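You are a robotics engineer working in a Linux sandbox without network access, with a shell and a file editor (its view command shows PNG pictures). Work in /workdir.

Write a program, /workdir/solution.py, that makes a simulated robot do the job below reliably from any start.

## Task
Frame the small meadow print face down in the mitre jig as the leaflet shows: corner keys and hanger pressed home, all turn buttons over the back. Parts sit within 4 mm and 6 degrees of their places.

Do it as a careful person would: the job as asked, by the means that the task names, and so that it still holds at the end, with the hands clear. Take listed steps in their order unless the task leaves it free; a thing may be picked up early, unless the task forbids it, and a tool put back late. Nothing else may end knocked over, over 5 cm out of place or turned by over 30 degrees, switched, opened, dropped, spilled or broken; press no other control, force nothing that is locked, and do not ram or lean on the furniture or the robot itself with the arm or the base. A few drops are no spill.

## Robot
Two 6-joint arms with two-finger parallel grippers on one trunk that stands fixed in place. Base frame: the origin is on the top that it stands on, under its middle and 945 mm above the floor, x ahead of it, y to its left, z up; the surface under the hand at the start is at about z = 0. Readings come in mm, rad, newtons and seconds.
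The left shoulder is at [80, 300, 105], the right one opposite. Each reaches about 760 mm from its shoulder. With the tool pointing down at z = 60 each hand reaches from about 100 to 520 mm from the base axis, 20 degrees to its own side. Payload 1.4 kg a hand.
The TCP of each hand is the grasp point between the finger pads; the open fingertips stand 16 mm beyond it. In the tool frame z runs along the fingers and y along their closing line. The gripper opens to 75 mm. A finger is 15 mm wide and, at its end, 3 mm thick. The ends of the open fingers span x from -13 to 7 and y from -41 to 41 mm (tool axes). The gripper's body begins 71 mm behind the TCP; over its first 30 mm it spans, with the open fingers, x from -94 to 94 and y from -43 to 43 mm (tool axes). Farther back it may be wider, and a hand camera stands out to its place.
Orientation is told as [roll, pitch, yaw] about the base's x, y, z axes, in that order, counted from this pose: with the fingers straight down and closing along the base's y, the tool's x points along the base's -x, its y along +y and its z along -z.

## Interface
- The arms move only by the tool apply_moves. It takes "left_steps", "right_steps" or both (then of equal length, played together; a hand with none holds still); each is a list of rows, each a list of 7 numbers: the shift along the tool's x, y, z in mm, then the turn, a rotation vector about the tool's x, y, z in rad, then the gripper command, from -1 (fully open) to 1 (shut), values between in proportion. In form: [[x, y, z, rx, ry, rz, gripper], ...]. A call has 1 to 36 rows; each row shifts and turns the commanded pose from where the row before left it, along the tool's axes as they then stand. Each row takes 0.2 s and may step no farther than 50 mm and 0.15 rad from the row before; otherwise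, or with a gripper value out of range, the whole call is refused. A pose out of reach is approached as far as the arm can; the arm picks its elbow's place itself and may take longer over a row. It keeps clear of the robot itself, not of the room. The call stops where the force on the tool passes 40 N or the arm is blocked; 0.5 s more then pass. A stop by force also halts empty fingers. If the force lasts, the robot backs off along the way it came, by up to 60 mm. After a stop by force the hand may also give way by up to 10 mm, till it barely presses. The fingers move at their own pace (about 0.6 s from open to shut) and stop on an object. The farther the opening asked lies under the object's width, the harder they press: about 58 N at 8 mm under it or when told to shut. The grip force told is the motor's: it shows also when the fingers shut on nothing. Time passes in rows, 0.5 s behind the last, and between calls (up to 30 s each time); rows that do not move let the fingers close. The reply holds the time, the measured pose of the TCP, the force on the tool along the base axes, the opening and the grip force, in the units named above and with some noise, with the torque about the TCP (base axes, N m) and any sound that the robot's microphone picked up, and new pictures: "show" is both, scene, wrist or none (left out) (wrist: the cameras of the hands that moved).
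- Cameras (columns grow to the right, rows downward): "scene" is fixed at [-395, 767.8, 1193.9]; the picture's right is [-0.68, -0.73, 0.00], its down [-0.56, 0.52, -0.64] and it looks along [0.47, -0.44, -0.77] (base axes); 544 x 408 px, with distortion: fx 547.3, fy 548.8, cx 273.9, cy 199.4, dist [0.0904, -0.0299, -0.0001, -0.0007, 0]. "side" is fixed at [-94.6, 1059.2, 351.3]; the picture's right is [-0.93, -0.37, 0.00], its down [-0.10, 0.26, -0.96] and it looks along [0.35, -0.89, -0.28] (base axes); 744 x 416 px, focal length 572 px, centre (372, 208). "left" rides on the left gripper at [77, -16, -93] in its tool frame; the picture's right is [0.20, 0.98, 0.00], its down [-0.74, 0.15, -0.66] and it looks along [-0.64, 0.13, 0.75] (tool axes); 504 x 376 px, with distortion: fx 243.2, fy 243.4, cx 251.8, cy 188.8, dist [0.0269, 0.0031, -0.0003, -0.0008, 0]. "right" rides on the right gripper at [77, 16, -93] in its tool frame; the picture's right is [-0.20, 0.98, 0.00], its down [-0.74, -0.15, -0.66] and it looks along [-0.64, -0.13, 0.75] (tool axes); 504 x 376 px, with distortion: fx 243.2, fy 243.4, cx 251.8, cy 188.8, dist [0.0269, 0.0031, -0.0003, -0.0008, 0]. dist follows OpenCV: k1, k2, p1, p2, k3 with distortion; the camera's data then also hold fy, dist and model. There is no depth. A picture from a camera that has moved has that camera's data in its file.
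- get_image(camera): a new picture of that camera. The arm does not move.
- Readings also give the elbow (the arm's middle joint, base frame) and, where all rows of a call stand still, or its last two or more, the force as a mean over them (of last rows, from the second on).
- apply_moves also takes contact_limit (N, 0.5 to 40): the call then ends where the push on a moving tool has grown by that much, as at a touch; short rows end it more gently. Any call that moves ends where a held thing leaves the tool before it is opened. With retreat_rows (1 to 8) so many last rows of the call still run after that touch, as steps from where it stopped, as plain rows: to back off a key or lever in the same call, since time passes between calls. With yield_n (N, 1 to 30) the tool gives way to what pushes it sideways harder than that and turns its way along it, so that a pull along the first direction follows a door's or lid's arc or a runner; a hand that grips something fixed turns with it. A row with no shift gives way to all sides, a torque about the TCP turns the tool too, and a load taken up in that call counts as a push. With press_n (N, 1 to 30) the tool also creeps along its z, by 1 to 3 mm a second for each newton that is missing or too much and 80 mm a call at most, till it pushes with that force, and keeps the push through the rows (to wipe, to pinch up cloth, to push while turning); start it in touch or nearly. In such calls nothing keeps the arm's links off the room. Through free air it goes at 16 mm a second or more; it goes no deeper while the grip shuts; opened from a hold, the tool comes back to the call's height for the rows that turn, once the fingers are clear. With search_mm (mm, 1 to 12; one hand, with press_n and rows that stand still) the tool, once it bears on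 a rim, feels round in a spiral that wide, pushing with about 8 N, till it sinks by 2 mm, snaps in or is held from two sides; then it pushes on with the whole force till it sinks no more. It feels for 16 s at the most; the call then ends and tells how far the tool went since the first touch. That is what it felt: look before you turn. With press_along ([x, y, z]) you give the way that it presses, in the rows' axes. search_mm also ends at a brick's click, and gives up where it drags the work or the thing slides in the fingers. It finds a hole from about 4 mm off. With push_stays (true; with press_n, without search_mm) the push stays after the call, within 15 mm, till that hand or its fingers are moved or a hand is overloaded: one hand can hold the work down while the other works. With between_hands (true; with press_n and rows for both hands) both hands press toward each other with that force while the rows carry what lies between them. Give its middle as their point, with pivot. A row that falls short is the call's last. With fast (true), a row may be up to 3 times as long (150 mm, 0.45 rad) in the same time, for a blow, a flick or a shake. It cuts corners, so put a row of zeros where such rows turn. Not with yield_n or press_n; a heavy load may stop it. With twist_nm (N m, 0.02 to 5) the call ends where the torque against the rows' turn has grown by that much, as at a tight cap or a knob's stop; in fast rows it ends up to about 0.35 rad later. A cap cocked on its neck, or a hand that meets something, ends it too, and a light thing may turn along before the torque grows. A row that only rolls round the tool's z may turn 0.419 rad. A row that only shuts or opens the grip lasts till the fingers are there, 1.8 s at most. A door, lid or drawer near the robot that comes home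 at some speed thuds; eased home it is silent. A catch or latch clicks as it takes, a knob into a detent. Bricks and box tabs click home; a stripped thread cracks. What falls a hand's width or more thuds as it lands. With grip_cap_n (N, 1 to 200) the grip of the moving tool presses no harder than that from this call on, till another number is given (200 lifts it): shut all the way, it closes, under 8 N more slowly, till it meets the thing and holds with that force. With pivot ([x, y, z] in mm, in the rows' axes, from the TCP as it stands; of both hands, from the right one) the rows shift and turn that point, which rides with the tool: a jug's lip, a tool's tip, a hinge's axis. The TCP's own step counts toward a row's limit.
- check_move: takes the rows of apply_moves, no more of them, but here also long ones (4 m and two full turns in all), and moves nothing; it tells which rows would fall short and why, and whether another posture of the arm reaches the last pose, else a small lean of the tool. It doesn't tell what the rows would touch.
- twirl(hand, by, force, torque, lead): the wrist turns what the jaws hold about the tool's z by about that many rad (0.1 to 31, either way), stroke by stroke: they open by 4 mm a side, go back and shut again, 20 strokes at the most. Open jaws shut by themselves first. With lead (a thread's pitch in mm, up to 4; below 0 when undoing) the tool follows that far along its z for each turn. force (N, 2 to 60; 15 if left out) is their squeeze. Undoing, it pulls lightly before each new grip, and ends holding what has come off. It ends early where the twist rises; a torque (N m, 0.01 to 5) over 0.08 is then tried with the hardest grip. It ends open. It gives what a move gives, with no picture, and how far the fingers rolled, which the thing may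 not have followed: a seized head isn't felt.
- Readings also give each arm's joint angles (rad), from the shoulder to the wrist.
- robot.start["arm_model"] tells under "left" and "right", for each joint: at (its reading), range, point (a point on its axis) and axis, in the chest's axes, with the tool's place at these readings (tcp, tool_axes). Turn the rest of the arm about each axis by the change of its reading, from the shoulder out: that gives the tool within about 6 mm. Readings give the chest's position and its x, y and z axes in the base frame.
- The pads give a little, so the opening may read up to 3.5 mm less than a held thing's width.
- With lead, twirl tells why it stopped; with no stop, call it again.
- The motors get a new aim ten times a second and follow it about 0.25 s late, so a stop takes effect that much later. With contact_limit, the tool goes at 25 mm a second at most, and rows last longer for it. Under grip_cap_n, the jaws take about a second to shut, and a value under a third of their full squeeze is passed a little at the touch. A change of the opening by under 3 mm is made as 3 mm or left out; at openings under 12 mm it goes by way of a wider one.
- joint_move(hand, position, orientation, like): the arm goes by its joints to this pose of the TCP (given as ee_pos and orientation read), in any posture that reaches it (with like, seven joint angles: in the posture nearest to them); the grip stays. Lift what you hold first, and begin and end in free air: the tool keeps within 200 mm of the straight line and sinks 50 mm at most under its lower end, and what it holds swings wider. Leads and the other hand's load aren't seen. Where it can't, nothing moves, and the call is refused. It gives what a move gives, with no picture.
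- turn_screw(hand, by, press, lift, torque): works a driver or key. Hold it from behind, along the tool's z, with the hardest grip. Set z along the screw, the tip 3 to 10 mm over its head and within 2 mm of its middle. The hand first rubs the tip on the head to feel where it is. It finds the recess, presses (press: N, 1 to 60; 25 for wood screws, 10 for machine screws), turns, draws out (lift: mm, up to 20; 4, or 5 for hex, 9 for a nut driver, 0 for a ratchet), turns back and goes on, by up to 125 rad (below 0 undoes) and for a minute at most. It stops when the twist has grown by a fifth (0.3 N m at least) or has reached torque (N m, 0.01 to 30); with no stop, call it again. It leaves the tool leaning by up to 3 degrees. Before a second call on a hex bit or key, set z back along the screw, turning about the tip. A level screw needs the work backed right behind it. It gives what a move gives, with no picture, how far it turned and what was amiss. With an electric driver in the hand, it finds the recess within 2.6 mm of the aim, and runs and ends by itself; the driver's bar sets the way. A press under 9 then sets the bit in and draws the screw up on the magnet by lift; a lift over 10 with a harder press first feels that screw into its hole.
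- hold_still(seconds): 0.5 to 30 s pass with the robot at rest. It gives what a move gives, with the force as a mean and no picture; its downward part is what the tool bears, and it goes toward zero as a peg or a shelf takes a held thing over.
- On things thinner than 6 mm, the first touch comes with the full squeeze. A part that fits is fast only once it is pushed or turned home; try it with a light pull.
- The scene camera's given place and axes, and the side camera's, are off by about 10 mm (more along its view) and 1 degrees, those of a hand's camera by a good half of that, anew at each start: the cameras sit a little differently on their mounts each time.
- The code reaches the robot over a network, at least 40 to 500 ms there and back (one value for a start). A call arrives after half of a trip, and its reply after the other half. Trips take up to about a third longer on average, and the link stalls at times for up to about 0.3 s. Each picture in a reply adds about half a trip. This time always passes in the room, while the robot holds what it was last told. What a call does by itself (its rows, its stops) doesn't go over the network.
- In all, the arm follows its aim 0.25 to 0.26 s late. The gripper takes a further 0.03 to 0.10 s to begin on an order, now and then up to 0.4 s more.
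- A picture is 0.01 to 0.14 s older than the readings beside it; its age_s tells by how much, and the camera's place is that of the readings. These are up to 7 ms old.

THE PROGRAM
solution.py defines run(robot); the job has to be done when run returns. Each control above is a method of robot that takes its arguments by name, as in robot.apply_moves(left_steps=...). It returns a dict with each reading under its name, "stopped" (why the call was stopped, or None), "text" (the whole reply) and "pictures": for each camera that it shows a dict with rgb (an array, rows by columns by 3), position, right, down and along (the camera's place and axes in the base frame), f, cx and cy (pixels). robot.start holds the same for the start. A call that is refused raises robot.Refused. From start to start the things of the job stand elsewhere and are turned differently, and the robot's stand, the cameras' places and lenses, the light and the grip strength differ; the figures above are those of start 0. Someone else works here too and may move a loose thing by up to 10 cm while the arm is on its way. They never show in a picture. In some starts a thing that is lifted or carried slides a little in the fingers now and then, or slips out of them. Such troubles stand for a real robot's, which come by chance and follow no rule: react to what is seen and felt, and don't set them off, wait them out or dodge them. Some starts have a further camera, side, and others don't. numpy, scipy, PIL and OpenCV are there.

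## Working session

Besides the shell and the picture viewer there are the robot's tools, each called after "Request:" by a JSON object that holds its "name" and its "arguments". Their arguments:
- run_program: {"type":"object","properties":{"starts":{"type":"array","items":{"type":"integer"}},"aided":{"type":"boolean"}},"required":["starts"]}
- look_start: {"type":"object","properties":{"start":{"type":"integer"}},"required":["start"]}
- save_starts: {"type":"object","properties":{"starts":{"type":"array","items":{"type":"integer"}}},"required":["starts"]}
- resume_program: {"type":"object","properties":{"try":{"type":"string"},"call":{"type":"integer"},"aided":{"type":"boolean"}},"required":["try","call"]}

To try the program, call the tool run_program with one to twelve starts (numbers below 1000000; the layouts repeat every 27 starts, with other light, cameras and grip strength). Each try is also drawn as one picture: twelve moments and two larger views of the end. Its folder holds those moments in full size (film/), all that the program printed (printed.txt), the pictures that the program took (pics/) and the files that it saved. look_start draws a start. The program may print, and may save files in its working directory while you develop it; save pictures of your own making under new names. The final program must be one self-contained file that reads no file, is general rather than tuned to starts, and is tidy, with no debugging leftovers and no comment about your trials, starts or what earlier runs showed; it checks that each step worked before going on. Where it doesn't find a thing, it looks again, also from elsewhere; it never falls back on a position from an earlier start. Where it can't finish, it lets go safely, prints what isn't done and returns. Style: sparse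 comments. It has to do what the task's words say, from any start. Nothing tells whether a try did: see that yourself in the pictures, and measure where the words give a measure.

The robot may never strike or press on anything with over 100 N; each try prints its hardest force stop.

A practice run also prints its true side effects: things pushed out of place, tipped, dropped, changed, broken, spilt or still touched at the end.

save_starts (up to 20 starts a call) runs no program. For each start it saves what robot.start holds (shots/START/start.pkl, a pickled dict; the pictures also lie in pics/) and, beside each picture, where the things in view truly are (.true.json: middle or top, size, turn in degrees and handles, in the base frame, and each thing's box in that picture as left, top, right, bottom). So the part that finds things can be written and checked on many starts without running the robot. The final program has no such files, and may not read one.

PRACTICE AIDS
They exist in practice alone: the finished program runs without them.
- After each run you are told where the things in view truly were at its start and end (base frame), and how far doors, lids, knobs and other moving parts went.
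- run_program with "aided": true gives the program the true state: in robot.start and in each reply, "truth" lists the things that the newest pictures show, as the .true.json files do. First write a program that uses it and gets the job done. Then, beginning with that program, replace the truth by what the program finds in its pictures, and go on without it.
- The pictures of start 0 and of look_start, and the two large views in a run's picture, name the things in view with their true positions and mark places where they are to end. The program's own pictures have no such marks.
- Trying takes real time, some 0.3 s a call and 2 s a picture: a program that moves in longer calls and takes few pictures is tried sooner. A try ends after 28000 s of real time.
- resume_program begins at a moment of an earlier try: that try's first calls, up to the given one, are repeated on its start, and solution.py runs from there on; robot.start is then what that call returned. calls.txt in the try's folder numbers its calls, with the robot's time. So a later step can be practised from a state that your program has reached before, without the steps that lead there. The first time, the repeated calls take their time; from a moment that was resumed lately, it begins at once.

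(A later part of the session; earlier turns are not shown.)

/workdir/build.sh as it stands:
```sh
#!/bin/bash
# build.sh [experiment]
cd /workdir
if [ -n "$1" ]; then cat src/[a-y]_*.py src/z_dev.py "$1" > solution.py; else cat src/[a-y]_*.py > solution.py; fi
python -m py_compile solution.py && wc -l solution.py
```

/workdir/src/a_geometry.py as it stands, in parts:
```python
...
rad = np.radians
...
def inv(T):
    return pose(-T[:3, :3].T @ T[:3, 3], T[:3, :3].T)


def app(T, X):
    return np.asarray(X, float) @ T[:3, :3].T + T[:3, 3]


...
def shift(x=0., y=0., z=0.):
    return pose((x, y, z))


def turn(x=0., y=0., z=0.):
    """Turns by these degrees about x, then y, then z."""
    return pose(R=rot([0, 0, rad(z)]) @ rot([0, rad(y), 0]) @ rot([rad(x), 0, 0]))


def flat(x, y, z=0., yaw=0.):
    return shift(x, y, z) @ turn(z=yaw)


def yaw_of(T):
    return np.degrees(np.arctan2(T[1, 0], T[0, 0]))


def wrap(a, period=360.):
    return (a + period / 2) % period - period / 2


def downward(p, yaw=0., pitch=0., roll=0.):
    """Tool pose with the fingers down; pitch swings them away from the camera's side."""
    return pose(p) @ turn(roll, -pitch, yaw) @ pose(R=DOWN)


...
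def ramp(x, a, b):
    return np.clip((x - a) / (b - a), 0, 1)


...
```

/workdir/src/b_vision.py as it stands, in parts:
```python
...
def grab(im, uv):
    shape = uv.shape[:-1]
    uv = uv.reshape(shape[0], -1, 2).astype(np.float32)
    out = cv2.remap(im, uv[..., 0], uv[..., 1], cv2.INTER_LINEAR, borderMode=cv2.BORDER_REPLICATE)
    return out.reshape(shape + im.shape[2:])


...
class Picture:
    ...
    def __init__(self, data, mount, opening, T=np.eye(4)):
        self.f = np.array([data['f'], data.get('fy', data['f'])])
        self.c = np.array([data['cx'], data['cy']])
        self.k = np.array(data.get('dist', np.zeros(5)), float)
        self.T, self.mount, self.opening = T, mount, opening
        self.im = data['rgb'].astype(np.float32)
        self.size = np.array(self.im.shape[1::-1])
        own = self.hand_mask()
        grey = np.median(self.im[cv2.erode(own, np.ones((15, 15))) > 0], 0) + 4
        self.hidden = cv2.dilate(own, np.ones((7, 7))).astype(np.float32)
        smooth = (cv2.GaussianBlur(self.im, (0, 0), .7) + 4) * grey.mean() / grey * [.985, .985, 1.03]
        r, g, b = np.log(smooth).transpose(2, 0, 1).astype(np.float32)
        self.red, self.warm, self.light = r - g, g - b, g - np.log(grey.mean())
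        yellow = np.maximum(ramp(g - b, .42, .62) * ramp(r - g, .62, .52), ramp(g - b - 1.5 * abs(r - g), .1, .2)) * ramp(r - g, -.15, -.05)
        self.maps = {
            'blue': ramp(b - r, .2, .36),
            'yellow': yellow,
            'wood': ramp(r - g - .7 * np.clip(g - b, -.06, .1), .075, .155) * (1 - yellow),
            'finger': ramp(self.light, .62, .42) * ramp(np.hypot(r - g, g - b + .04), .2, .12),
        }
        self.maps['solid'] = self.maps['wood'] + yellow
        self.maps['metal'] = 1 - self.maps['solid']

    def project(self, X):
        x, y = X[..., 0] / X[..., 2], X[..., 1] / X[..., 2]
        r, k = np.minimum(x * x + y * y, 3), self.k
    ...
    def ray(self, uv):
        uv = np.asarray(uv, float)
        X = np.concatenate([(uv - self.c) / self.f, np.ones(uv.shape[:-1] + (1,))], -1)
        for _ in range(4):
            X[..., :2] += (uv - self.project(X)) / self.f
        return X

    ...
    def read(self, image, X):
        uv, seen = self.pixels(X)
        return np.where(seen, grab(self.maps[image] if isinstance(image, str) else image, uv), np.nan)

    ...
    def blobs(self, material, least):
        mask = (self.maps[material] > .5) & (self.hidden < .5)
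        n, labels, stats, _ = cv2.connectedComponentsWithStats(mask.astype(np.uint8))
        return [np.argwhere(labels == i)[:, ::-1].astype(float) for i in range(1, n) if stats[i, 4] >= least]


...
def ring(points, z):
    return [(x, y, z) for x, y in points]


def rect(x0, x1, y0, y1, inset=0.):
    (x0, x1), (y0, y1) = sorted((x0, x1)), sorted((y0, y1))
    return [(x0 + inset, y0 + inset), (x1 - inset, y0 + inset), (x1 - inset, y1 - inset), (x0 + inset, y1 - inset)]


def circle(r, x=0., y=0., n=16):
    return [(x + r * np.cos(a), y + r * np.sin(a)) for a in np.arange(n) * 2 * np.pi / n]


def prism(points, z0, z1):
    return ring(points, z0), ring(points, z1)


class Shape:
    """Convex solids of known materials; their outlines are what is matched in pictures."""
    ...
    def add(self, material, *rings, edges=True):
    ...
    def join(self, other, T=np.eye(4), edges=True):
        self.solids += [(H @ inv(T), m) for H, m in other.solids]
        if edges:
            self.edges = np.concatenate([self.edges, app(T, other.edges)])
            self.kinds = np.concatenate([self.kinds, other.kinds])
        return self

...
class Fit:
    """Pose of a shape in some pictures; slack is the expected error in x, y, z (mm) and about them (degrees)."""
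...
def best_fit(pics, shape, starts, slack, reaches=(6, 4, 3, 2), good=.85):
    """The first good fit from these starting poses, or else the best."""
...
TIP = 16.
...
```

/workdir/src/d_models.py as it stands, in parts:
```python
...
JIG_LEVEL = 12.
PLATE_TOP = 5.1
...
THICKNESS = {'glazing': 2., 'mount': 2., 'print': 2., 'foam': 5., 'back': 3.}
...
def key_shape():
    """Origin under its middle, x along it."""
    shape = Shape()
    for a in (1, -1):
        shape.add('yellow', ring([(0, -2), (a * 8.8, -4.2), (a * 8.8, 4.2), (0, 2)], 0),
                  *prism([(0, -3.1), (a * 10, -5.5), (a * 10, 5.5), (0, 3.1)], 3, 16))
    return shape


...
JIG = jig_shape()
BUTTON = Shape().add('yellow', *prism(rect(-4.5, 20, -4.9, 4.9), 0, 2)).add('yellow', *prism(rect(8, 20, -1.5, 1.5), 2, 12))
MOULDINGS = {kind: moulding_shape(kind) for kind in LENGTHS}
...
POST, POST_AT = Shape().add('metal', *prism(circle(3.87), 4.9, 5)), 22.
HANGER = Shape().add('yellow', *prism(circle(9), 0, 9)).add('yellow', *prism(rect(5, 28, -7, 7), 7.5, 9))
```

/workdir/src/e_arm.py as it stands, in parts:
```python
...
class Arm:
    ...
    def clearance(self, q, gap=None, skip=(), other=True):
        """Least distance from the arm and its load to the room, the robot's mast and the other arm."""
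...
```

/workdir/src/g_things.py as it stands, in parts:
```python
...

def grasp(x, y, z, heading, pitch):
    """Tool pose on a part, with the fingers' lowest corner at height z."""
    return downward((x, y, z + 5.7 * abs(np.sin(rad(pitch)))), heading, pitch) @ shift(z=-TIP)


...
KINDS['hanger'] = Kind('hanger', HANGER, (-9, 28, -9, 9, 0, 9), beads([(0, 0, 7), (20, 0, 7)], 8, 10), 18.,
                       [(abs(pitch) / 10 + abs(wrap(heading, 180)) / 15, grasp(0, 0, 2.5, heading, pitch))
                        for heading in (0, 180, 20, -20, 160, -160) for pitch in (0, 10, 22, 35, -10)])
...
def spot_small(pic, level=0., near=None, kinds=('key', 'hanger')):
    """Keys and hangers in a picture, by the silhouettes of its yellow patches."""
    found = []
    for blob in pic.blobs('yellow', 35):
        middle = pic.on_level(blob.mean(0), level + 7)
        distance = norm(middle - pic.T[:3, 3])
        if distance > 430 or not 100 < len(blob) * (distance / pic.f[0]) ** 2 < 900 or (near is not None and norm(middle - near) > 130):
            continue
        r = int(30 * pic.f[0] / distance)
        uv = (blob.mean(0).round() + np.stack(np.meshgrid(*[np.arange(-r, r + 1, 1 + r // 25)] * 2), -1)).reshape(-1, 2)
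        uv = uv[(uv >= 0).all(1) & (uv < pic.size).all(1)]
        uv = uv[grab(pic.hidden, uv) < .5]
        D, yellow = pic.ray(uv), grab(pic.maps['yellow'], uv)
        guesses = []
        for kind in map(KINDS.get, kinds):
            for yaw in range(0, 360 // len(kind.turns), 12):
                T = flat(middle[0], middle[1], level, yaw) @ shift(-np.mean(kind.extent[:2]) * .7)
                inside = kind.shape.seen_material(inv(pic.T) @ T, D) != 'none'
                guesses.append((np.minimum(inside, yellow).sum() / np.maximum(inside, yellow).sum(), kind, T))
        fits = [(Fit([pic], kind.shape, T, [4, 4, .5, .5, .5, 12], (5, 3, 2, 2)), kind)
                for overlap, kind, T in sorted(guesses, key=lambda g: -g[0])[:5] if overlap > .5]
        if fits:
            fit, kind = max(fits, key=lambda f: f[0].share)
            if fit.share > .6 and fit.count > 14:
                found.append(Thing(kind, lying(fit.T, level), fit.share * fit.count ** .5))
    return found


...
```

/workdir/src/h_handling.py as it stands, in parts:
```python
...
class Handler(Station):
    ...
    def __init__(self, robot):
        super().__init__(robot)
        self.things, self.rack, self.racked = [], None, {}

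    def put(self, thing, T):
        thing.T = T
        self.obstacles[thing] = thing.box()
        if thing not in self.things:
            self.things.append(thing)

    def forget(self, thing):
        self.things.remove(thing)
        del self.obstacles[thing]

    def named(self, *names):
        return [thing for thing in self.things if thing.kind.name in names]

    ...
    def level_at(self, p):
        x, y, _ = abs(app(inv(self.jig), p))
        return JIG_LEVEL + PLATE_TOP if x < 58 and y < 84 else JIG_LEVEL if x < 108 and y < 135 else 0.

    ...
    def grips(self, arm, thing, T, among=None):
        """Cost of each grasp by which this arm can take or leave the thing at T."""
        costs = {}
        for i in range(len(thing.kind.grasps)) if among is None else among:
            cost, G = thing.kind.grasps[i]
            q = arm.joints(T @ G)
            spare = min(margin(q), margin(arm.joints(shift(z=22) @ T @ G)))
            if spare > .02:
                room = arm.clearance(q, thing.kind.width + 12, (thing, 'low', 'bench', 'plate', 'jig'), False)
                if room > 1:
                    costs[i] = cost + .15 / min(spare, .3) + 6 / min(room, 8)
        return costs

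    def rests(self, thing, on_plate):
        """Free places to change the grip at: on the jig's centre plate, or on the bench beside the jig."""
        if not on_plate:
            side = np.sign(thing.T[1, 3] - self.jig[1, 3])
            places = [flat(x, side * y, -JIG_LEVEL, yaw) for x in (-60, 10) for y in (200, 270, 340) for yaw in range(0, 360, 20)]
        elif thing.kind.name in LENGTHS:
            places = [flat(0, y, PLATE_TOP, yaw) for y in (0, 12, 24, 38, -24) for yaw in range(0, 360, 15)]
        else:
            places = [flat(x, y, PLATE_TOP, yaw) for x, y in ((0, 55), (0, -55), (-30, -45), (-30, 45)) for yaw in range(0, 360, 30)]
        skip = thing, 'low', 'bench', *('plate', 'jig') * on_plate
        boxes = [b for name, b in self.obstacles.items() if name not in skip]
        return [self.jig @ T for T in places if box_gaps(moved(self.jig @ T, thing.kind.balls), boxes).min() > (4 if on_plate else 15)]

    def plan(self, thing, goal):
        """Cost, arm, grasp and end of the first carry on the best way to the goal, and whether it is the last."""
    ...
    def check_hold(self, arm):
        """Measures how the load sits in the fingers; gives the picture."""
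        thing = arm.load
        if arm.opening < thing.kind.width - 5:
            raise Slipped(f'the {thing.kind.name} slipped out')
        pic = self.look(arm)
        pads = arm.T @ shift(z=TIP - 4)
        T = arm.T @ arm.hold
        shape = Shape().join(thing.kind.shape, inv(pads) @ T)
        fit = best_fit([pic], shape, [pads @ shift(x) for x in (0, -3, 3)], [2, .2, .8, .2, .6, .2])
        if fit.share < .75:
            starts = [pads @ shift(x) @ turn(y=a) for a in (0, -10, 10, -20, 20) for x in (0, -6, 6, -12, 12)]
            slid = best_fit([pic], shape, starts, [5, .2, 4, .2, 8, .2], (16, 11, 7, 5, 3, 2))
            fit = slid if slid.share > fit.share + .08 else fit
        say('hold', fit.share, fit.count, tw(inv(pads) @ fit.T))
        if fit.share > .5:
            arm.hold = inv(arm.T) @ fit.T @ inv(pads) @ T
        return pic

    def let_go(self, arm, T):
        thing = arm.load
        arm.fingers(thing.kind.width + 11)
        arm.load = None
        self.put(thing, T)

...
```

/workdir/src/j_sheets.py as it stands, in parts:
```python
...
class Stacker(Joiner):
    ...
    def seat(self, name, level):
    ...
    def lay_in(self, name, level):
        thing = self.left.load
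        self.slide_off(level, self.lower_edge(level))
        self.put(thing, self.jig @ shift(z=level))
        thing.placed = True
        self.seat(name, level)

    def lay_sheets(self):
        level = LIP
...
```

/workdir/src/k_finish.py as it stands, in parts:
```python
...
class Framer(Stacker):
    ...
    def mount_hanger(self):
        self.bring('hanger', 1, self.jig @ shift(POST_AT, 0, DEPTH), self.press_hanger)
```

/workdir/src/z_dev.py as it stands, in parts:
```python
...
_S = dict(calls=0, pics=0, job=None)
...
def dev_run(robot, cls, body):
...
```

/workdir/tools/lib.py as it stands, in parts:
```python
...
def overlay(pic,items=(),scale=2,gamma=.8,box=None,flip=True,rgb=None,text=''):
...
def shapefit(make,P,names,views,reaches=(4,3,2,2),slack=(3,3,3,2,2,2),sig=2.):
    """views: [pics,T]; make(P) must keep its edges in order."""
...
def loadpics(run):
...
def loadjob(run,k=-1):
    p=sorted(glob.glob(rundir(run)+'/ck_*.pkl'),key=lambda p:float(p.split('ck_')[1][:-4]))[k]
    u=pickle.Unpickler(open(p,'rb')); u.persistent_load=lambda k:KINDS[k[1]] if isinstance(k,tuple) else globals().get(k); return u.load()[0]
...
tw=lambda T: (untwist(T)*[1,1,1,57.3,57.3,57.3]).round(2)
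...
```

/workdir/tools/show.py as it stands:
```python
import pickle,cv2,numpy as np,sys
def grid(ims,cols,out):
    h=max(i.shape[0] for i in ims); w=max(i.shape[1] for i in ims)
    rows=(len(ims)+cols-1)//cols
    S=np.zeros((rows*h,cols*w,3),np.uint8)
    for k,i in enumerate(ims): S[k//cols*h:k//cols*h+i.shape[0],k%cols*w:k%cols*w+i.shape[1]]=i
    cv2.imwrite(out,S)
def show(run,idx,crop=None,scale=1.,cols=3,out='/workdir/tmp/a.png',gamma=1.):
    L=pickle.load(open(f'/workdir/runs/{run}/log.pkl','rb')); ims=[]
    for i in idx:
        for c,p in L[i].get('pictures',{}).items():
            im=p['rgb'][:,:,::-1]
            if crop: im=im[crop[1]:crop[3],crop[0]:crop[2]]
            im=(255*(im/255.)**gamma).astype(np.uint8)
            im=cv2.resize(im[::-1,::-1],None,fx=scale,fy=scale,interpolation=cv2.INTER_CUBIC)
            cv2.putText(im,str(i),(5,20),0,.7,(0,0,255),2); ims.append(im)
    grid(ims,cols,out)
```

View /workdir/tmp/a.png

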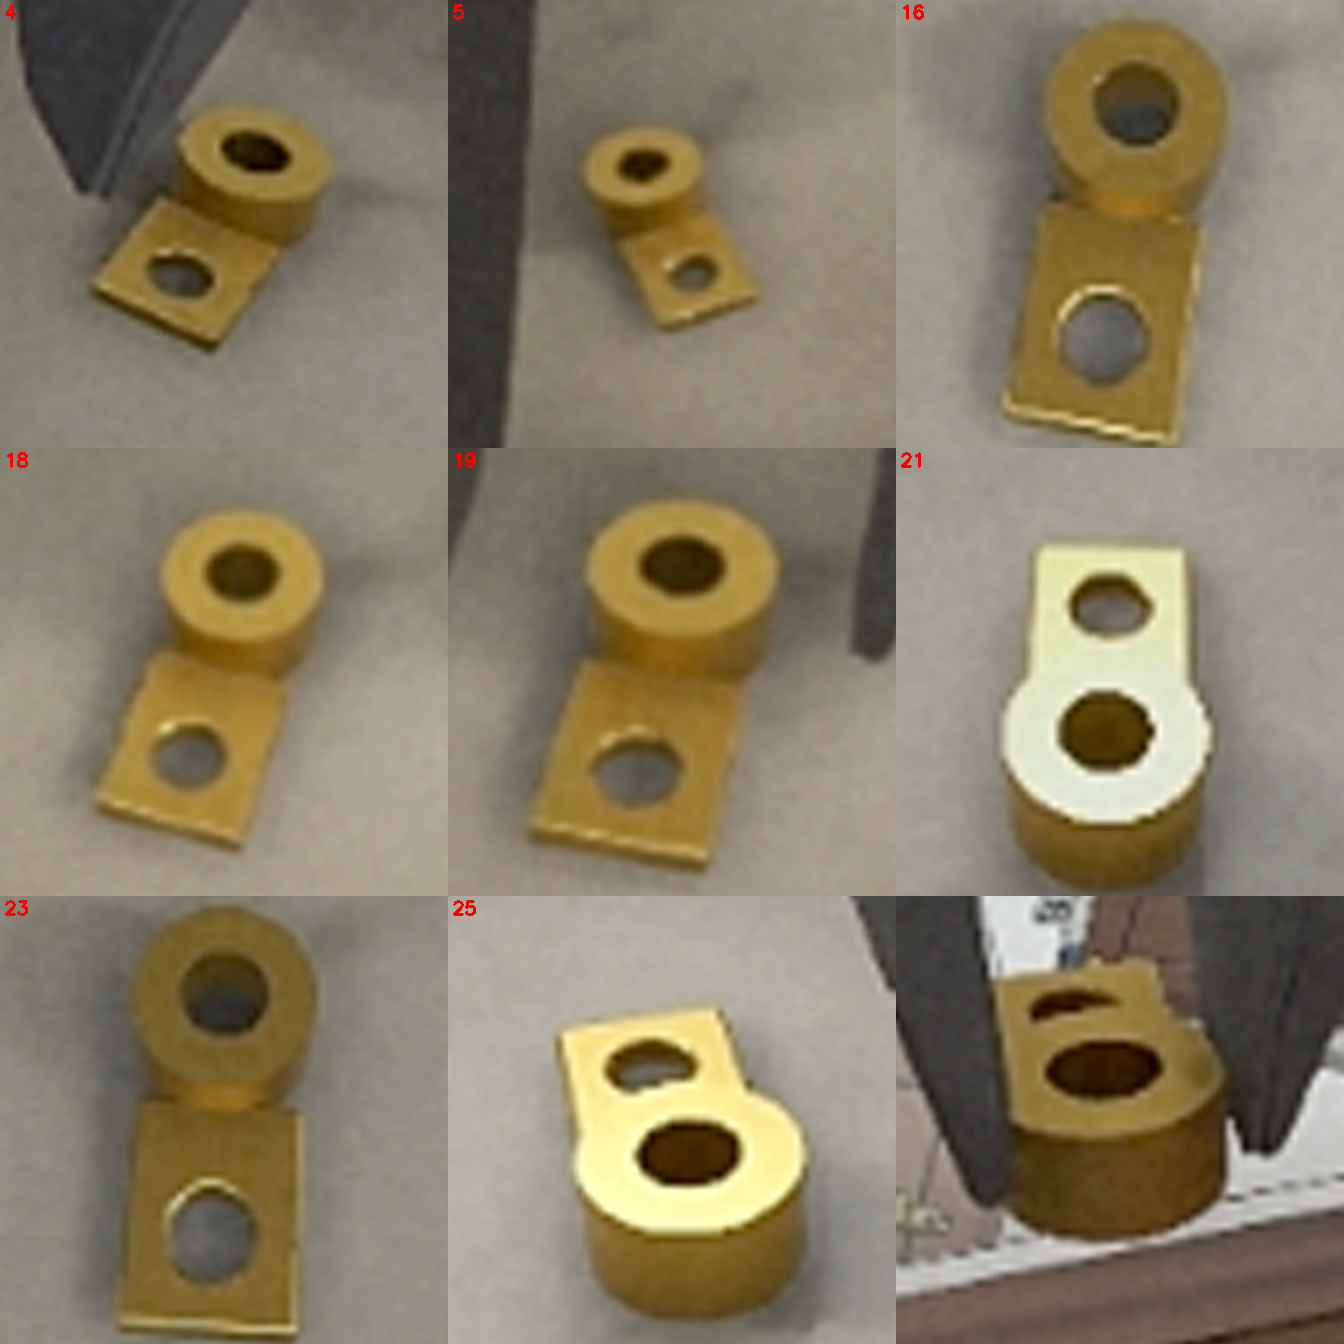

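```bash
cd /workdir; python - <<'E'
s=open('src/b_vision.py').read()
s=s.replace("""        self.maps['metal'] = 1 - self.maps['solid']
""","""        self.maps['metal'] = 1 - self.maps['solid']
        glare = ramp(cv2.GaussianBlur(self.im, (0, 0), .7).max(2), 205, 225) * ramp(g - b, -.02, .02)
        self.maps['brass'] = np.maximum(yellow, glare * cv2.dilate(cv2.erode(yellow, np.ones((2, 2))), np.ones((25, 25))))
""")
open('src/b_vision.py','w').write(s)
E
cat > tmp/v.py <<'E'
exec(open('tools/lib.py').read())
P=loadpics('022_start10')
def make(v):
    r,h,x1,w,t,rh,xh=v
    return Shape().add('brass',*prism(circle(r),0,h)).add('brass',*prism(rect(6,x1,-w,w),0,t)).add('hole',*prism(circle(rh),h,h+.05)).add('hole',*prism(circle(3.9,xh),t,t+.05))
v=[9,9,28,8,1.5,4,19.5]
T0=flat(363,-74,0,128)@shift(-9.5)
V=[]
for i in (4,5,16,18,19,21,23,24,25):
    f=best_fit([P[i]],make(v),[T0@shift(x,y) for x in (0,3,-3) for y in (0,3,-3)],[4,4,1.5,.5,.5,8],(8,5,3,2)); print(i,f.share,f.count,tw(inv(T0)@f.T)); V.append([[P[i]],f.T])
v=shapefit(make,v,'r h x1 w t rh xh',V,slack=(2,2,1,.5,.5,4),reaches=(3,2,2,2),sig=[.3,.3,.3,2,1,1,2])
ims=[]
for (p,),T in V:
    f=Fit([p],make(v),T,[4,4,1.5,.5,.5,8],(3,2)); print(f.share,f.count,tw(inv(T0)@f.T))
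    ims.append(overlay(p,[(make(v),f.T)],scale=6,box=(app(T,(9,0,4)),32)))
for i in 21,25,28:
    p=P[i]; ims.append(overlay(p,scale=1,rgb=np.dstack([p.maps['brass']*255,p.maps['yellow']*255,p.im[...,1]*.5]),box=[60,0,436,376]))
grid(ims,4,'tmp/a.png')
E
rm -f tmp/a.png; python tmp/v.py
```

```text
4 0.9791666666666666 94 [-1.87 -0.71 -0.79  0.02 -0.13 -0.59]
5 0.9791666666666666 94 [-1.4   0.24 -1.3   0.1  -0.13  1.23]
16 0.8688524590163934 106 [ 0.33  0.49  2.   -0.1   0.24  0.61]
18 0.9824561403508771 112 [-0.57 -0.39  0.09 -0.03  0.03  0.08]
19 0.9661016949152542 114 [-0.55 -0.75 -0.38 -0.1   0.01  0.13]
21 0.9519230769230769 99 [-2.93  0.61  2.94  0.04 -1.57  0.44]
23 0.9051724137931034 105 [ 0.01 -0.16  1.81 -0.04  0.19  0.76]
24 0.8909090909090909 98 [-3.96  1.39  2.61  0.01 -1.57 -0.9 ]
25 0.883495145631068 91 [-1.77  0.05  1.42 -0.05 -1.24 -1.29]
1164 med 0.156 {'r': 8.86, 'h': 9.27, 'x1': 27.36, 'w': 7.51, 't': 2.36, 'rh': 4.12, 'xh': 19.54} sd [0.06 0.16 0.14 0.06 0.19 0.05 0.11]
0.9791666666666666 94 [-0.64 -0.36 -0.09  0.32  0.29 -0.83]
0.96875 93 [-1.12  0.26 -1.46  0.59  0.2   0.97]
0.967741935483871 120 [ 1.13  0.54  3.8  -0.6   1.19  0.7 ]
1.0 105 [ 0.84 -0.05  1.62 -0.12  0.05  0.2 ]
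0.9818181818181818 108 [ 1.04 -0.46  0.86 -0.29 -0.14  0.42]
1.0 103 [-2.94  0.64  2.55  0.23 -1.78  0.23]
0.956140350877193 109 [ 0.79 -0.12  3.5  -0.19  1.03  0.49]
0.9906542056074766 106 [-3.52  1.33  1.68  0.3  -1.82 -0.32]
0.9900990099009901 100 [-1.12 -0.06  0.64 -0.08 -1.92  0.12]
```

View /workdir/tmp/a.png

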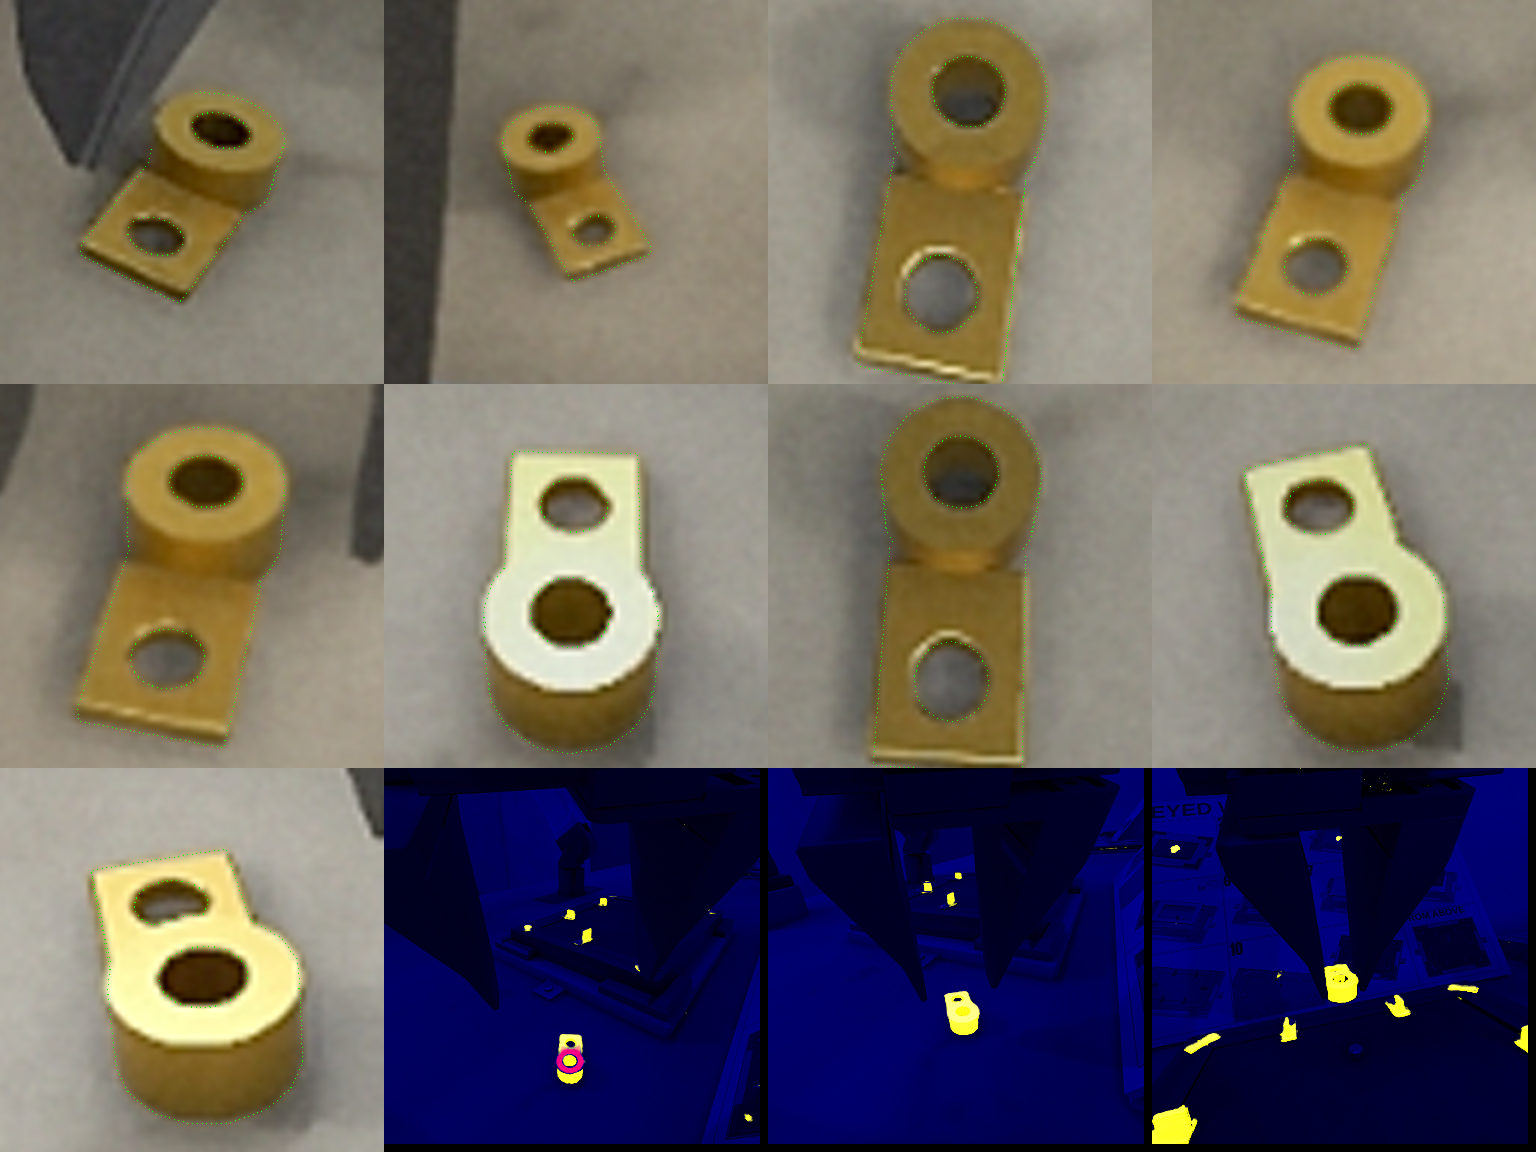

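```bash
cd /workdir; python - <<'E'
s=open('src/d_models.py').read()
s=s.replace("""HANGER = Shape().add('yellow', *prism(circle(9), 0, 9)).add('yellow', *prism(rect(5, 28, -7, 7), 7.5, 9))""",
"""HANGER = Shape().add('brass', *prism(circle(9.05), 0, 9)).add('brass', *prism(rect(6, 27.9, -7.7, 7.7), 0, 2))
HANGER.add('hole', *prism(circle(4.2), 9, 9.05)).add('hole', *prism(circle(3.95, 19.8), 2, 2.05))""")
s=s.replace("shape.add('yellow', ring([(0, -2)","shape.add('brass', ring([(0, -2)")
s=s.replace("BUTTON = Shape().add('yellow', *prism(rect(-4.5, 20, -4.9, 4.9), 0, 2)).add('yellow',","BUTTON = Shape().add('brass', *prism(rect(-4.5, 20, -4.9, 4.9), 0, 2)).add('brass',")
open('src/d_models.py','w').write(s)
s=open('src/g_things.py').read()
s=s.replace("pic.blobs('yellow', 35)","pic.blobs('brass', 35)").replace("D, yellow = pic.ray(uv), grab(pic.maps['yellow'], uv)","D, brass = pic.ray(uv), grab(pic.maps['brass'], uv)")
s=s.replace("np.minimum(inside, yellow).sum() / np.maximum(inside, yellow).sum()","np.minimum(inside, brass).sum() / np.maximum(inside, brass).sum()").replace("of its yellow patches","of its brass-coloured patches")
s=s.replace("grasp(0, 0, 2.5, heading, pitch)","grasp(0, 0, 3, heading, pitch)")
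open('src/g_things.py','w').write(s)
s=open('src/h_handling.py').read()
s=s.replace("""        fit = best_fit([pic], shape, [pads @ shift(x) for x in (0, -3, 3)], [2, .2, .8, .2, .6, .2])
""","""        spin = 2.5 if thing.kind.name == 'hanger' else .2
        fit = best_fit([pic], shape, [pads @ shift(x) for x in (0, -3, 3)], [2, .2, .8, .2, .6, spin])
""").replace("[5, .2, 4, .2, 8, .2]","[5, .2, 4, .2, 8, spin]")
open('src/h_handling.py','w').write(s)
E
cat > dev/x6.py <<'E'
def body(job):
    _S['most'] = 30
    job.__class__ = Framer
    for t in job.named('hanger'): job.forget(t)
    job.mount_hanger()
def run(robot): dev_run(robot, Framer, body)
E
./build.sh dev/x6.py; grep -n hold_still runs/022_start10/calls.txt | tail -3
```

```text
1897 solution.py
614:614 1006.6 s hold_still
629:629 1035.8 s hold_still
716:716 1174.7 s hold_still
```

Request:
{"name": "resume_program", "arguments": {"try": "022_start10", "call": 716, "aided": true}}

```text
start 10: the program ran to its end; ended at 1288 s after 72 calls; force stops 0; side effects: none; picture: runs/023_start10/film.png
truly, at the start (base frame, mm): long walnut moulding middle [299.0, 358.0, 11.0], turned 2.0 degrees; short walnut moulding middle [367.0, 502.0, 11.0], turned 1.0 degrees; long walnut moulding middle [466.0, 614.0, 11.0], turned -147.0 degrees; short walnut moulding middle [386.0, 427.0, 11.0], turned 1.0 degrees; acrylic glazing middle [468.0, -203.0, 70.0], turned 0.0 degrees; window mount middle [468.0, -273.0, 70.0], turned 1.0 degrees; small meadow print middle [468.0, -167.0, 70.0], turned 0.0 degrees; foam filler sheet middle [468.0, -240.0, 70.0], turned 0.0 degrees; hardboard back middle [469.0, -314.0, 70.0], turned 1.0 degrees; dovetail key middle [132.0, 68.0, 8.0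], turned -35.0 degrees; dovetail key middle [381.0, -386.0, 8.0], turned -65.0 degrees; dovetail key middle [226.0, -284.0, 8.0], turned -92.0 degrees; second turn button middle [348.0, 362.0, 26.0], turned to 0.0 degrees (shut 0.0, open 110.0); slotted sheet holder middle [468.0, -240.0, 13.0], turned -89.0 degrees; sixth turn button middle [396.0, 430.0, 26.0], turned to 0.0 degrees (shut 0.0, open 110.0); first turn button middle [270.0, 359.0, 26.0], turned to 0.0 degrees (shut 0.0, open 110.0)
truly, at the end (base frame, mm): long walnut moulding middle [374.0, 115.0, 23.0], turned 90.0 degrees; short walnut moulding middle [300.0, 215.0, 23.0], turned 180.0 degrees; long walnut moulding middle [226.0, 115.0, 23.0], turned -90.0 degrees; short walnut moulding middle [300.0, 15.0, 23.0], turned 0.0 degrees; foam filler sheet middle [301.0, 117.0, 28.0], turned -90.0 degrees; hardboard back middle [301.0, 115.0, 35.0], turned -89.0 degrees; dovetail key middle [374.0, 15.0, 28.0], turned 89.0 degrees; dovetail key middle [225.0, 215.0, 28.0], turned -89.0 degrees; dovetail key middle [375.0, 215.0, 28.0], turned 180.0 degrees; press-on hanger middle [331.0, 119.0, 38.0], turned -67.0 degrees; first turn button middle [362.0, 75.0, 38.0], turned to 90.0 degrees (shut 0.0, open 110.0); second turn button middle [362.0, 154.0, 38.0], turned to 89.7 degrees (shut 0.0, open 110.0); fourth turn button middle [238.0, 154.0, 38.0], turned to 89.7 degrees (shut 0.0, open 110.0); third turn button middle [300.0, 203.0, 38.0], turned to 90.0 degrees (shut 0.0, open 110.0); walnut frame leaflet middle [539.0, 115.0, 133.0], turned -90.0 degrees; slotted sheet holder middle [468.0, -240.0, 13.0], turned -90.0 degrees
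truly, parts that move: second turn button turns from 0 (shut) to 110 (open) degrees: 0 at the start, 0 to 89.7 on the way, 89.7 at the end; sixth turn button turns from 0 (shut) to 110 (open) degrees: 0 at the start, 0 to 89.6 on the way, 89.6 at the end; first turn button turns from 0 (shut) to 110 (open) degrees: 0 at the start, 0 to 90 on the way, 90 at the end; third turn button turns from 0 (shut) to 110 (open) degrees: 0 at the start, 0 to 90 on the way, 90 at the end; fifth turn button turns from 0 (shut) to 110 (open) degrees: 0 at the start, 0 to 89.8 on the way, 89.8 at the end; fourth turn button turns from 0 (shut) to 110 (open) degrees: 0 at the start, 0 to 89.7 on the way, 89.7 at the end
```

```bash
cd /workdir; grep -v "^  " runs/023_start10/log.txt | cut -c1-160; cat > tmp/v.py <<'E'
exec(open('tools/lib.py').read())
P=loadpics('023_start10'); K=list(P.keys()); print(K)
grid([overlay(P[i],scale=1.8,text=i,box=[60,0,440,330]) for i in K[-3:]],3,'tmp/a.png')
E
rm -f tmp/a.png; python tmp/v.py
```

```text
[717 p0] restored /workdir/runs/022_start10/ck_1174.7.pkl
[720 p1] anchor 0.83 125 [-0.12  1.02 -0.01  0.03  0.02  0.12]
[723 p2] anchor 1.0 22 [ 0.17 -0.86  0.17 -0.01 -0.01 -0.02]
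[729 p4] plan hanger [369.23 -83.05   0.  ] 8.07 right 2 [322.14 115.25  34.  ] 0.06 True
[733 p5] refit 0.99 107 [ 0.43 -0.43  1.27 -0.01 -0.82 -0.5 ]
[736 p6] anchor 0.94 46 [ 0.27 -0.19 -0.02  0.   -0.01 -0.  ]
[736 p6] refit 1.0 102 [-0.38 -0.43  0.18  0.03 -0.83  0.2 ]
[743 p6] grip 0.0 [-1.64 -1.9  -4.96  1.09  0.28 -0.63]
[745 p6] TROUBLE the hanger was missed
[748 p7] plan hanger [369.11 -78.69   0.  ] 8.06 right 2 [322.14 115.25  34.  ] 0.06 True
[751 p8] refit 1.0 109 [-1.12 -0.07  1.14  0.03 -0.82  0.66]
[754 p9] anchor 0.9 46 [ 0.56  0.03  0.04 -0.01  0.02 -0.04]
[754 p9] refit 1.0 98 [ 0.16 -1.56  0.16 -0.01 -0.97 -0.08]
[757 p9] grip 15.4 [ 0.25  0.54  0.9  -0.24  0.01  0.21]
[762 p10] anchor 0.0 0 [0. 0. 0. 0. 0. 0.]
[762 p10] hold 0.79 41 [-3.04  0.18 -0.13  0.01 -0.25 -0.95]
[762 p10] post 1.0 32 [-1.31 -0.9   0.    0.    0.    0.  ]
[776 p10] offset [-0.07  0.27  0.95  0.24 -0.16  0.11] [1.5 1.3 1.3]
[777 p10] offset [ 0.6   0.43  0.72 -0.06 -0.11  0.01] [2.2 3.9 5.2]
[777 p10] offset [ 0.6   0.43  0.72 -0.06 -0.11  0.01] [2.2 3.9 5.2]
[777 p10] offset [ 0.6   0.43  0.72 -0.06 -0.11  0.01] [2.2 3.9 5.2]
[778 p10] push 12.0 [2.7 4.5 9.9] [318.89 114.51  37.56] False
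[779 p10] push 24.0 [ 1.4  1.8 11.5] [319.44 114.68  37.15] False
[780 p10] ODD apply_moves {} {'heard': 'snap'}
[780 p10] push 35.25 [ 0.4  2.8 16.4] [319.52 114.71  35.66] True
[786 p11] anchor 0.0 0 [0. 0. 0. 0. 0. 0.]
[789 p12] anchor 0.88 22 [-0.08  0.2   0.15  0.01  0.01 -0.02]
[789 p12] refit 0.6 127 [ 1.22  1.53 -1.05 -0.59  2.25  7.37]
[789 p12] hanger True [ 1.22  1.53 -1.05 -0.59  2.25  7.37]
[789 p12] END real 83.31 cpu 8.26
[1, 2, 3, 4, 5, 6, 7, 8, 9, 10, 11, 12]
```

View /workdir/tmp/a.png

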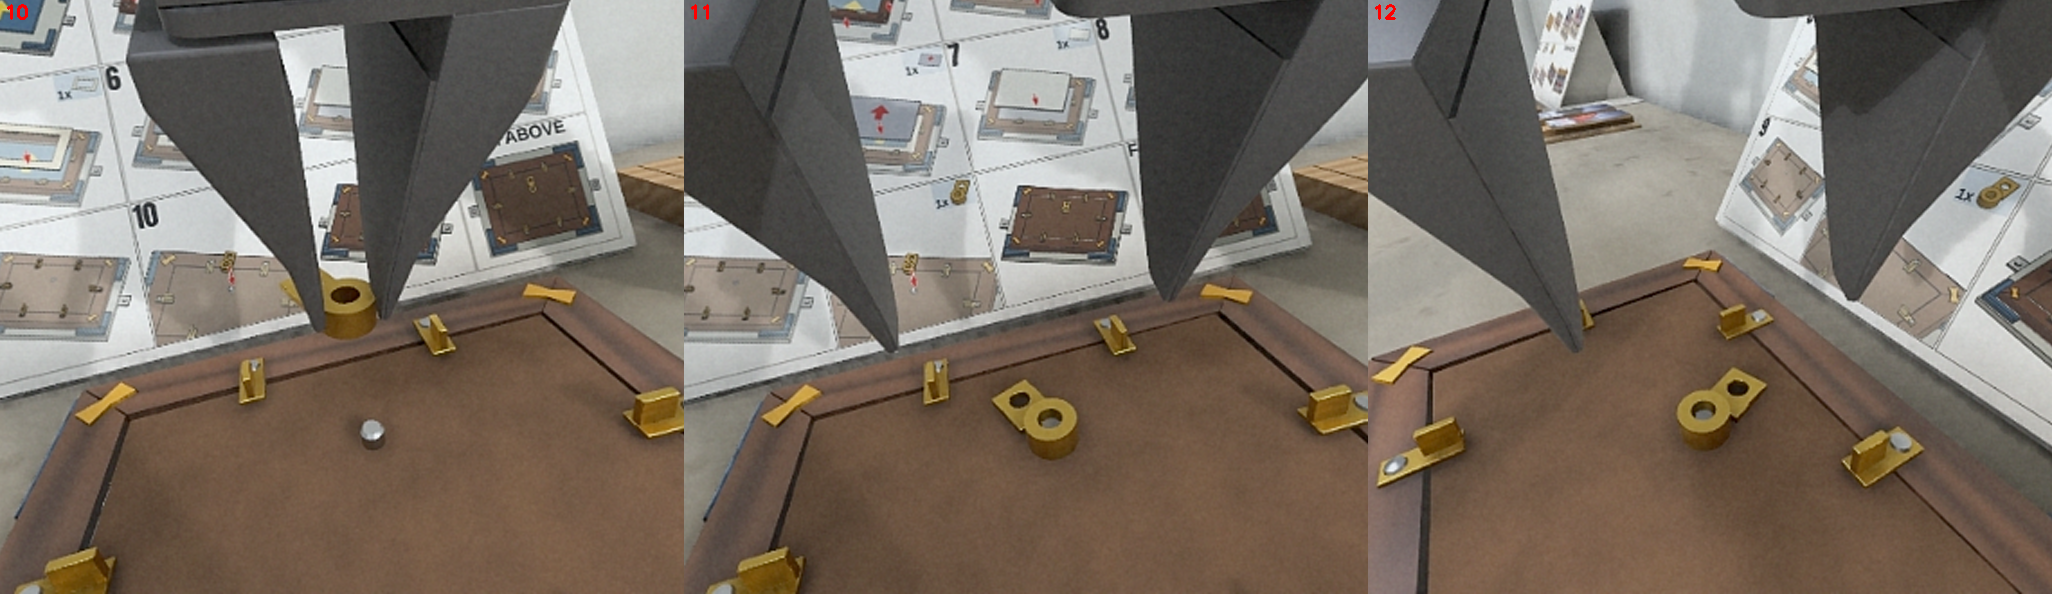

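```bash
cd /workdir; python - <<'E'
s=open('src/g_things.py').read()
s=s.replace("""def grasp(x, y, z, heading, pitch):
    \"\"\"Tool pose on a part, with the fingers' lowest corner at height z.\"\"\"
    return downward((x, y, z + 5.7 * abs(np.sin(rad(pitch)))), heading, pitch) @ shift(z=-TIP)
""","""def grasp(x, y, z, heading, pitch):
    \"\"\"Tool pose on a part, with the fingers' lowest corner at height z.\"\"\"
    return downward((x, y, z + 5.7 * abs(np.sin(rad(pitch)))), heading, pitch) @ shift(z=-TIP)
""")
s=s.replace("""[(abs(pitch) / 10 + abs(wrap(heading, 180)) / 15, grasp(0, 0, 3, heading, pitch))
                        for heading in (0, 180, 20, -20, 160, -160) for pitch in (0, 10, 22, 35, -10)])""",
"""[((pitch / 12) ** 2 + abs(wrap(heading, 180)) / 30, shift(z=pitch / 30 * (pitch > 0)) @ grasp(0, 0, 1.2, heading, pitch) @ shift(-pitch / 15))
                        for heading in (0, 180, 15, -15, 165, -165) for pitch in (0, 10, 20, 30, -10)])""")
open('src/g_things.py','w').write(s)
E
cat > tmp/v.py <<'E'
exec(open('tools/lib.py').read())
for p in 0,10,20,30,-10:
    for G in grasp(0,0,1.2,0,p), shift(p/15)@grasp(0,0,1.2,0,p):
        print(p, app(G,[(5.5,0,16),(0,0,16),(-6,0,16),(5.5,0,8),(-13,0,8)])[:,[0,2]].round(1).tolist())
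P=loadpics('023_start10'); job=loadjob('022_start10')
ims=[]
for i in 6,9,10:
    p=P[i]; ims.append(overlay(p,scale=5,box=(app(p.T@inv(p.mount),(0,0,24)),60)))
grid(ims,3,'tmp/a.png')
E
rm -f tmp/a.png; python tmp/v.py
```

```text
0 [[-5.5, 1.2], [0.0, 1.2], [6.0, 1.2], [-5.5, 9.2], [13.0, 9.2]]
0 [[-5.5, 1.2], [0.0, 1.2], [6.0, 1.2], [-5.5, 9.2], [13.0, 9.2]]
10 [[-5.4, 1.2], [0.0, 2.2], [5.9, 3.2], [-6.8, 9.1], [11.4, 12.3]]
10 [[-4.7, 1.2], [0.7, 2.2], [6.6, 3.2], [-6.1, 9.1], [12.1, 12.3]]
20 [[-5.2, 1.3], [0.0, 3.1], [5.6, 5.2], [-7.9, 8.8], [9.5, 15.1]]
20 [[-3.8, 1.3], [1.3, 3.1], [7.0, 5.2], [-6.6, 8.8], [10.8, 15.1]]
30 [[-4.8, 1.3], [0.0, 4.0], [5.2, 7.0], [-8.8, 8.2], [7.3, 17.5]]
30 [[-2.8, 1.3], [2.0, 4.0], [7.2, 7.0], [-6.8, 8.2], [9.3, 17.5]]
-10 [[-5.4, 3.1], [0.0, 2.2], [5.9, 1.1], [-4.0, 11.0], [14.2, 7.8]]
-10 [[-6.1, 3.1], [-0.7, 2.2], [5.2, 1.1], [-4.7, 11.0], [13.5, 7.8]]
```

```bash
cd /workdir; python - <<'E'
s=open('src/g_things.py').read()
s=s.replace("shift(z=pitch / 30 * (pitch > 0)) @ grasp(0, 0, 1.2, heading, pitch) @ shift(-pitch / 15))","grasp(0, 0, 1, heading, pitch))")
open('src/g_things.py','w').write(s)
s=open('src/h_handling.py').read()
a=s.index("        pads = arm.T @ shift(z=TIP - 4)"); b=s.index("    def let_go")
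s=s[:a]+'''        T, hand = arm.T @ arm.hold, inv(arm.hold)
        pads = T @ flat(*app(hand, (0, 0, TIP - 4)), yaw_of(hand @ turn(z=90)))
        spins = (0, 12, -12, 24, -24, 36, -36) if thing.kind.name == 'hanger' else (0,)
        spin = 5 if len(spins) > 1 else .2
        pads = pads @ turn(z=90)
        shape = Shape().join(thing.kind.shape, inv(pads) @ T)
        starts = [T @ turn(z=a) @ inv(T) @ pads @ shift(x) for x in (0, -3, 3) for a in spins]
        fit = best_fit([pic], shape, starts, [2, .2, .8, .2, .6, spin], good=.9)
        if fit.share < .75:
            starts = [pads @ shift(x) @ turn(y=a) for a in (0, -10, 10, -20, 20) for x in (0, -6, 6, -12, 12)]
            slid = best_fit([pic], shape, starts, [5, .2, 4, .2, 8, spin], (16, 11, 7, 5, 3, 2))
            fit = slid if slid.share > fit.share + .08 else fit
        say('hold', fit.share, fit.count, tw(inv(pads) @ fit.T))
        if fit.share > .5:
            arm.hold = inv(arm.T) @ fit.T @ inv(pads) @ T
        return pic

'''+s[b:]
s=s.replace('''        pads = T @ flat(*app(hand, (0, 0, TIP - 4)), yaw_of(hand @ turn(z=90)))
''','''        pads = T @ flat(*app(hand, (0, 0, TIP - 4)), yaw_of(hand @ turn(z=90)) + 90)
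''').replace("        pads = pads @ turn(z=90)\n","")
s=s.replace("""        return JIG_LEVEL + PLATE_TOP if x < 58 and y < 84 else JIG_LEVEL if x < 108 and y < 135 else 0.""",
"""        return JIG_LEVEL + self.floor if x < 58 and y < 84 else JIG_LEVEL if x < 108 and y < 135 else 0.""")
s=s.replace("self.things, self.rack, self.racked = [], None, {}","self.things, self.rack, self.racked, self.floor = [], None, {}, PLATE_TOP")
s=s.replace("places = [flat(x, y, PLATE_TOP, yaw) for x, y in","places = [flat(x, y, self.floor, yaw) for x, y in")
s=s.replace("        skip = thing, 'low', 'bench', *('plate', 'jig') * on_plate\n","        skip = thing, 'low', 'bench', *('plate', 'jig', *self.named(*THICKNESS)) * on_plate\n")
s=s.replace("room = arm.clearance(q, thing.kind.width + 12, (thing, 'low', 'bench', 'plate', 'jig'), False)",
"room = arm.clearance(q, thing.kind.width + 12, (thing, *ground), False)")
s=s.replace("        costs = {}\n        for i in range(len(thing.kind.grasps))","        costs, ground = {}, ('low', 'bench', 'plate', 'jig', *(t for t in self.named(*THICKNESS) if t.placed))\n        for i in range(len(thing.kind.grasps))")
open('src/h_handling.py','w').write(s)
s=open('src/j_sheets.py').read()
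s=s.replace("        self.seat(name, level)\n","        self.seat(name, level)\n        self.floor = level + THICKNESS[name]\n")
open('src/j_sheets.py','w').write(s)
E
cat > tmp/v.py <<'E'
exec(open('tools/lib.py').read())
P=loadpics('023_start10'); job=loadjob('022_start10'); job.__class__=Framer; job.floor=22
say=lambda *a: print(*a)
p=P[10]; arm=job.right; job.look=lambda a:p
th=job.named('hanger')[0]
arm.q,arm.way,arm.fix=p.q,p.way,np.eye(4); arm.load=th; arm.hold=inv(grasp(0,0,3,0,22)); arm.opening=16
job.check_hold(arm)
T=arm.T@arm.hold
grid([overlay(p,[(HANGER,T)],scale=8,box=(T[:3,3],40))],1,'tmp/a.png')
arm.load=None
for yaw in range(0,360,30):
    job.put(th,flat(369,-82,0,yaw)); w=job.plan(th,job.jig@shift(22,0,22)); print(yaw,round(w[0],1),w[1].name,w[2],tw(w[3]),w[4])
E
rm -f tmp/a.png; python tmp/v.py
```

```text
hold 0.9777777777777777 44 [-1.5   0.05  1.62 -0.12  0.74 22.11]
0 8.1 left 2 [322.14 115.25  34.     0.     0.     0.06] True
30 9.3 right 12 [322.14 115.25  34.     0.     0.     0.06] True
60 5.7 left 4 [322.14 115.25  34.     0.     0.     0.06] True
90 9.3 right 12 [322.14 115.25  34.     0.     0.     0.06] True
120 9.7 right 12 [322.14 115.25  34.     0.     0.     0.06] True
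150 13.6 right 6 [ 270.19   70.2    34.     -0.     -0.   -119.95] False
180 5.5 left 10 [322.14 115.25  34.     0.     0.     0.06] True
210 5.6 left 15 [322.14 115.25  34.     0.     0.     0.06] True
240 8.7 left 2 [322.14 115.25  34.     0.     0.     0.06] True
270 8.1 left 2 [322.14 115.25  34.     0.     0.     0.06] True
300 8.1 left 2 [322.14 115.25  34.     0.     0.     0.06] True
330 8.1 left 2 [322.14 115.25  34.     0.     0.     0.06] True
```

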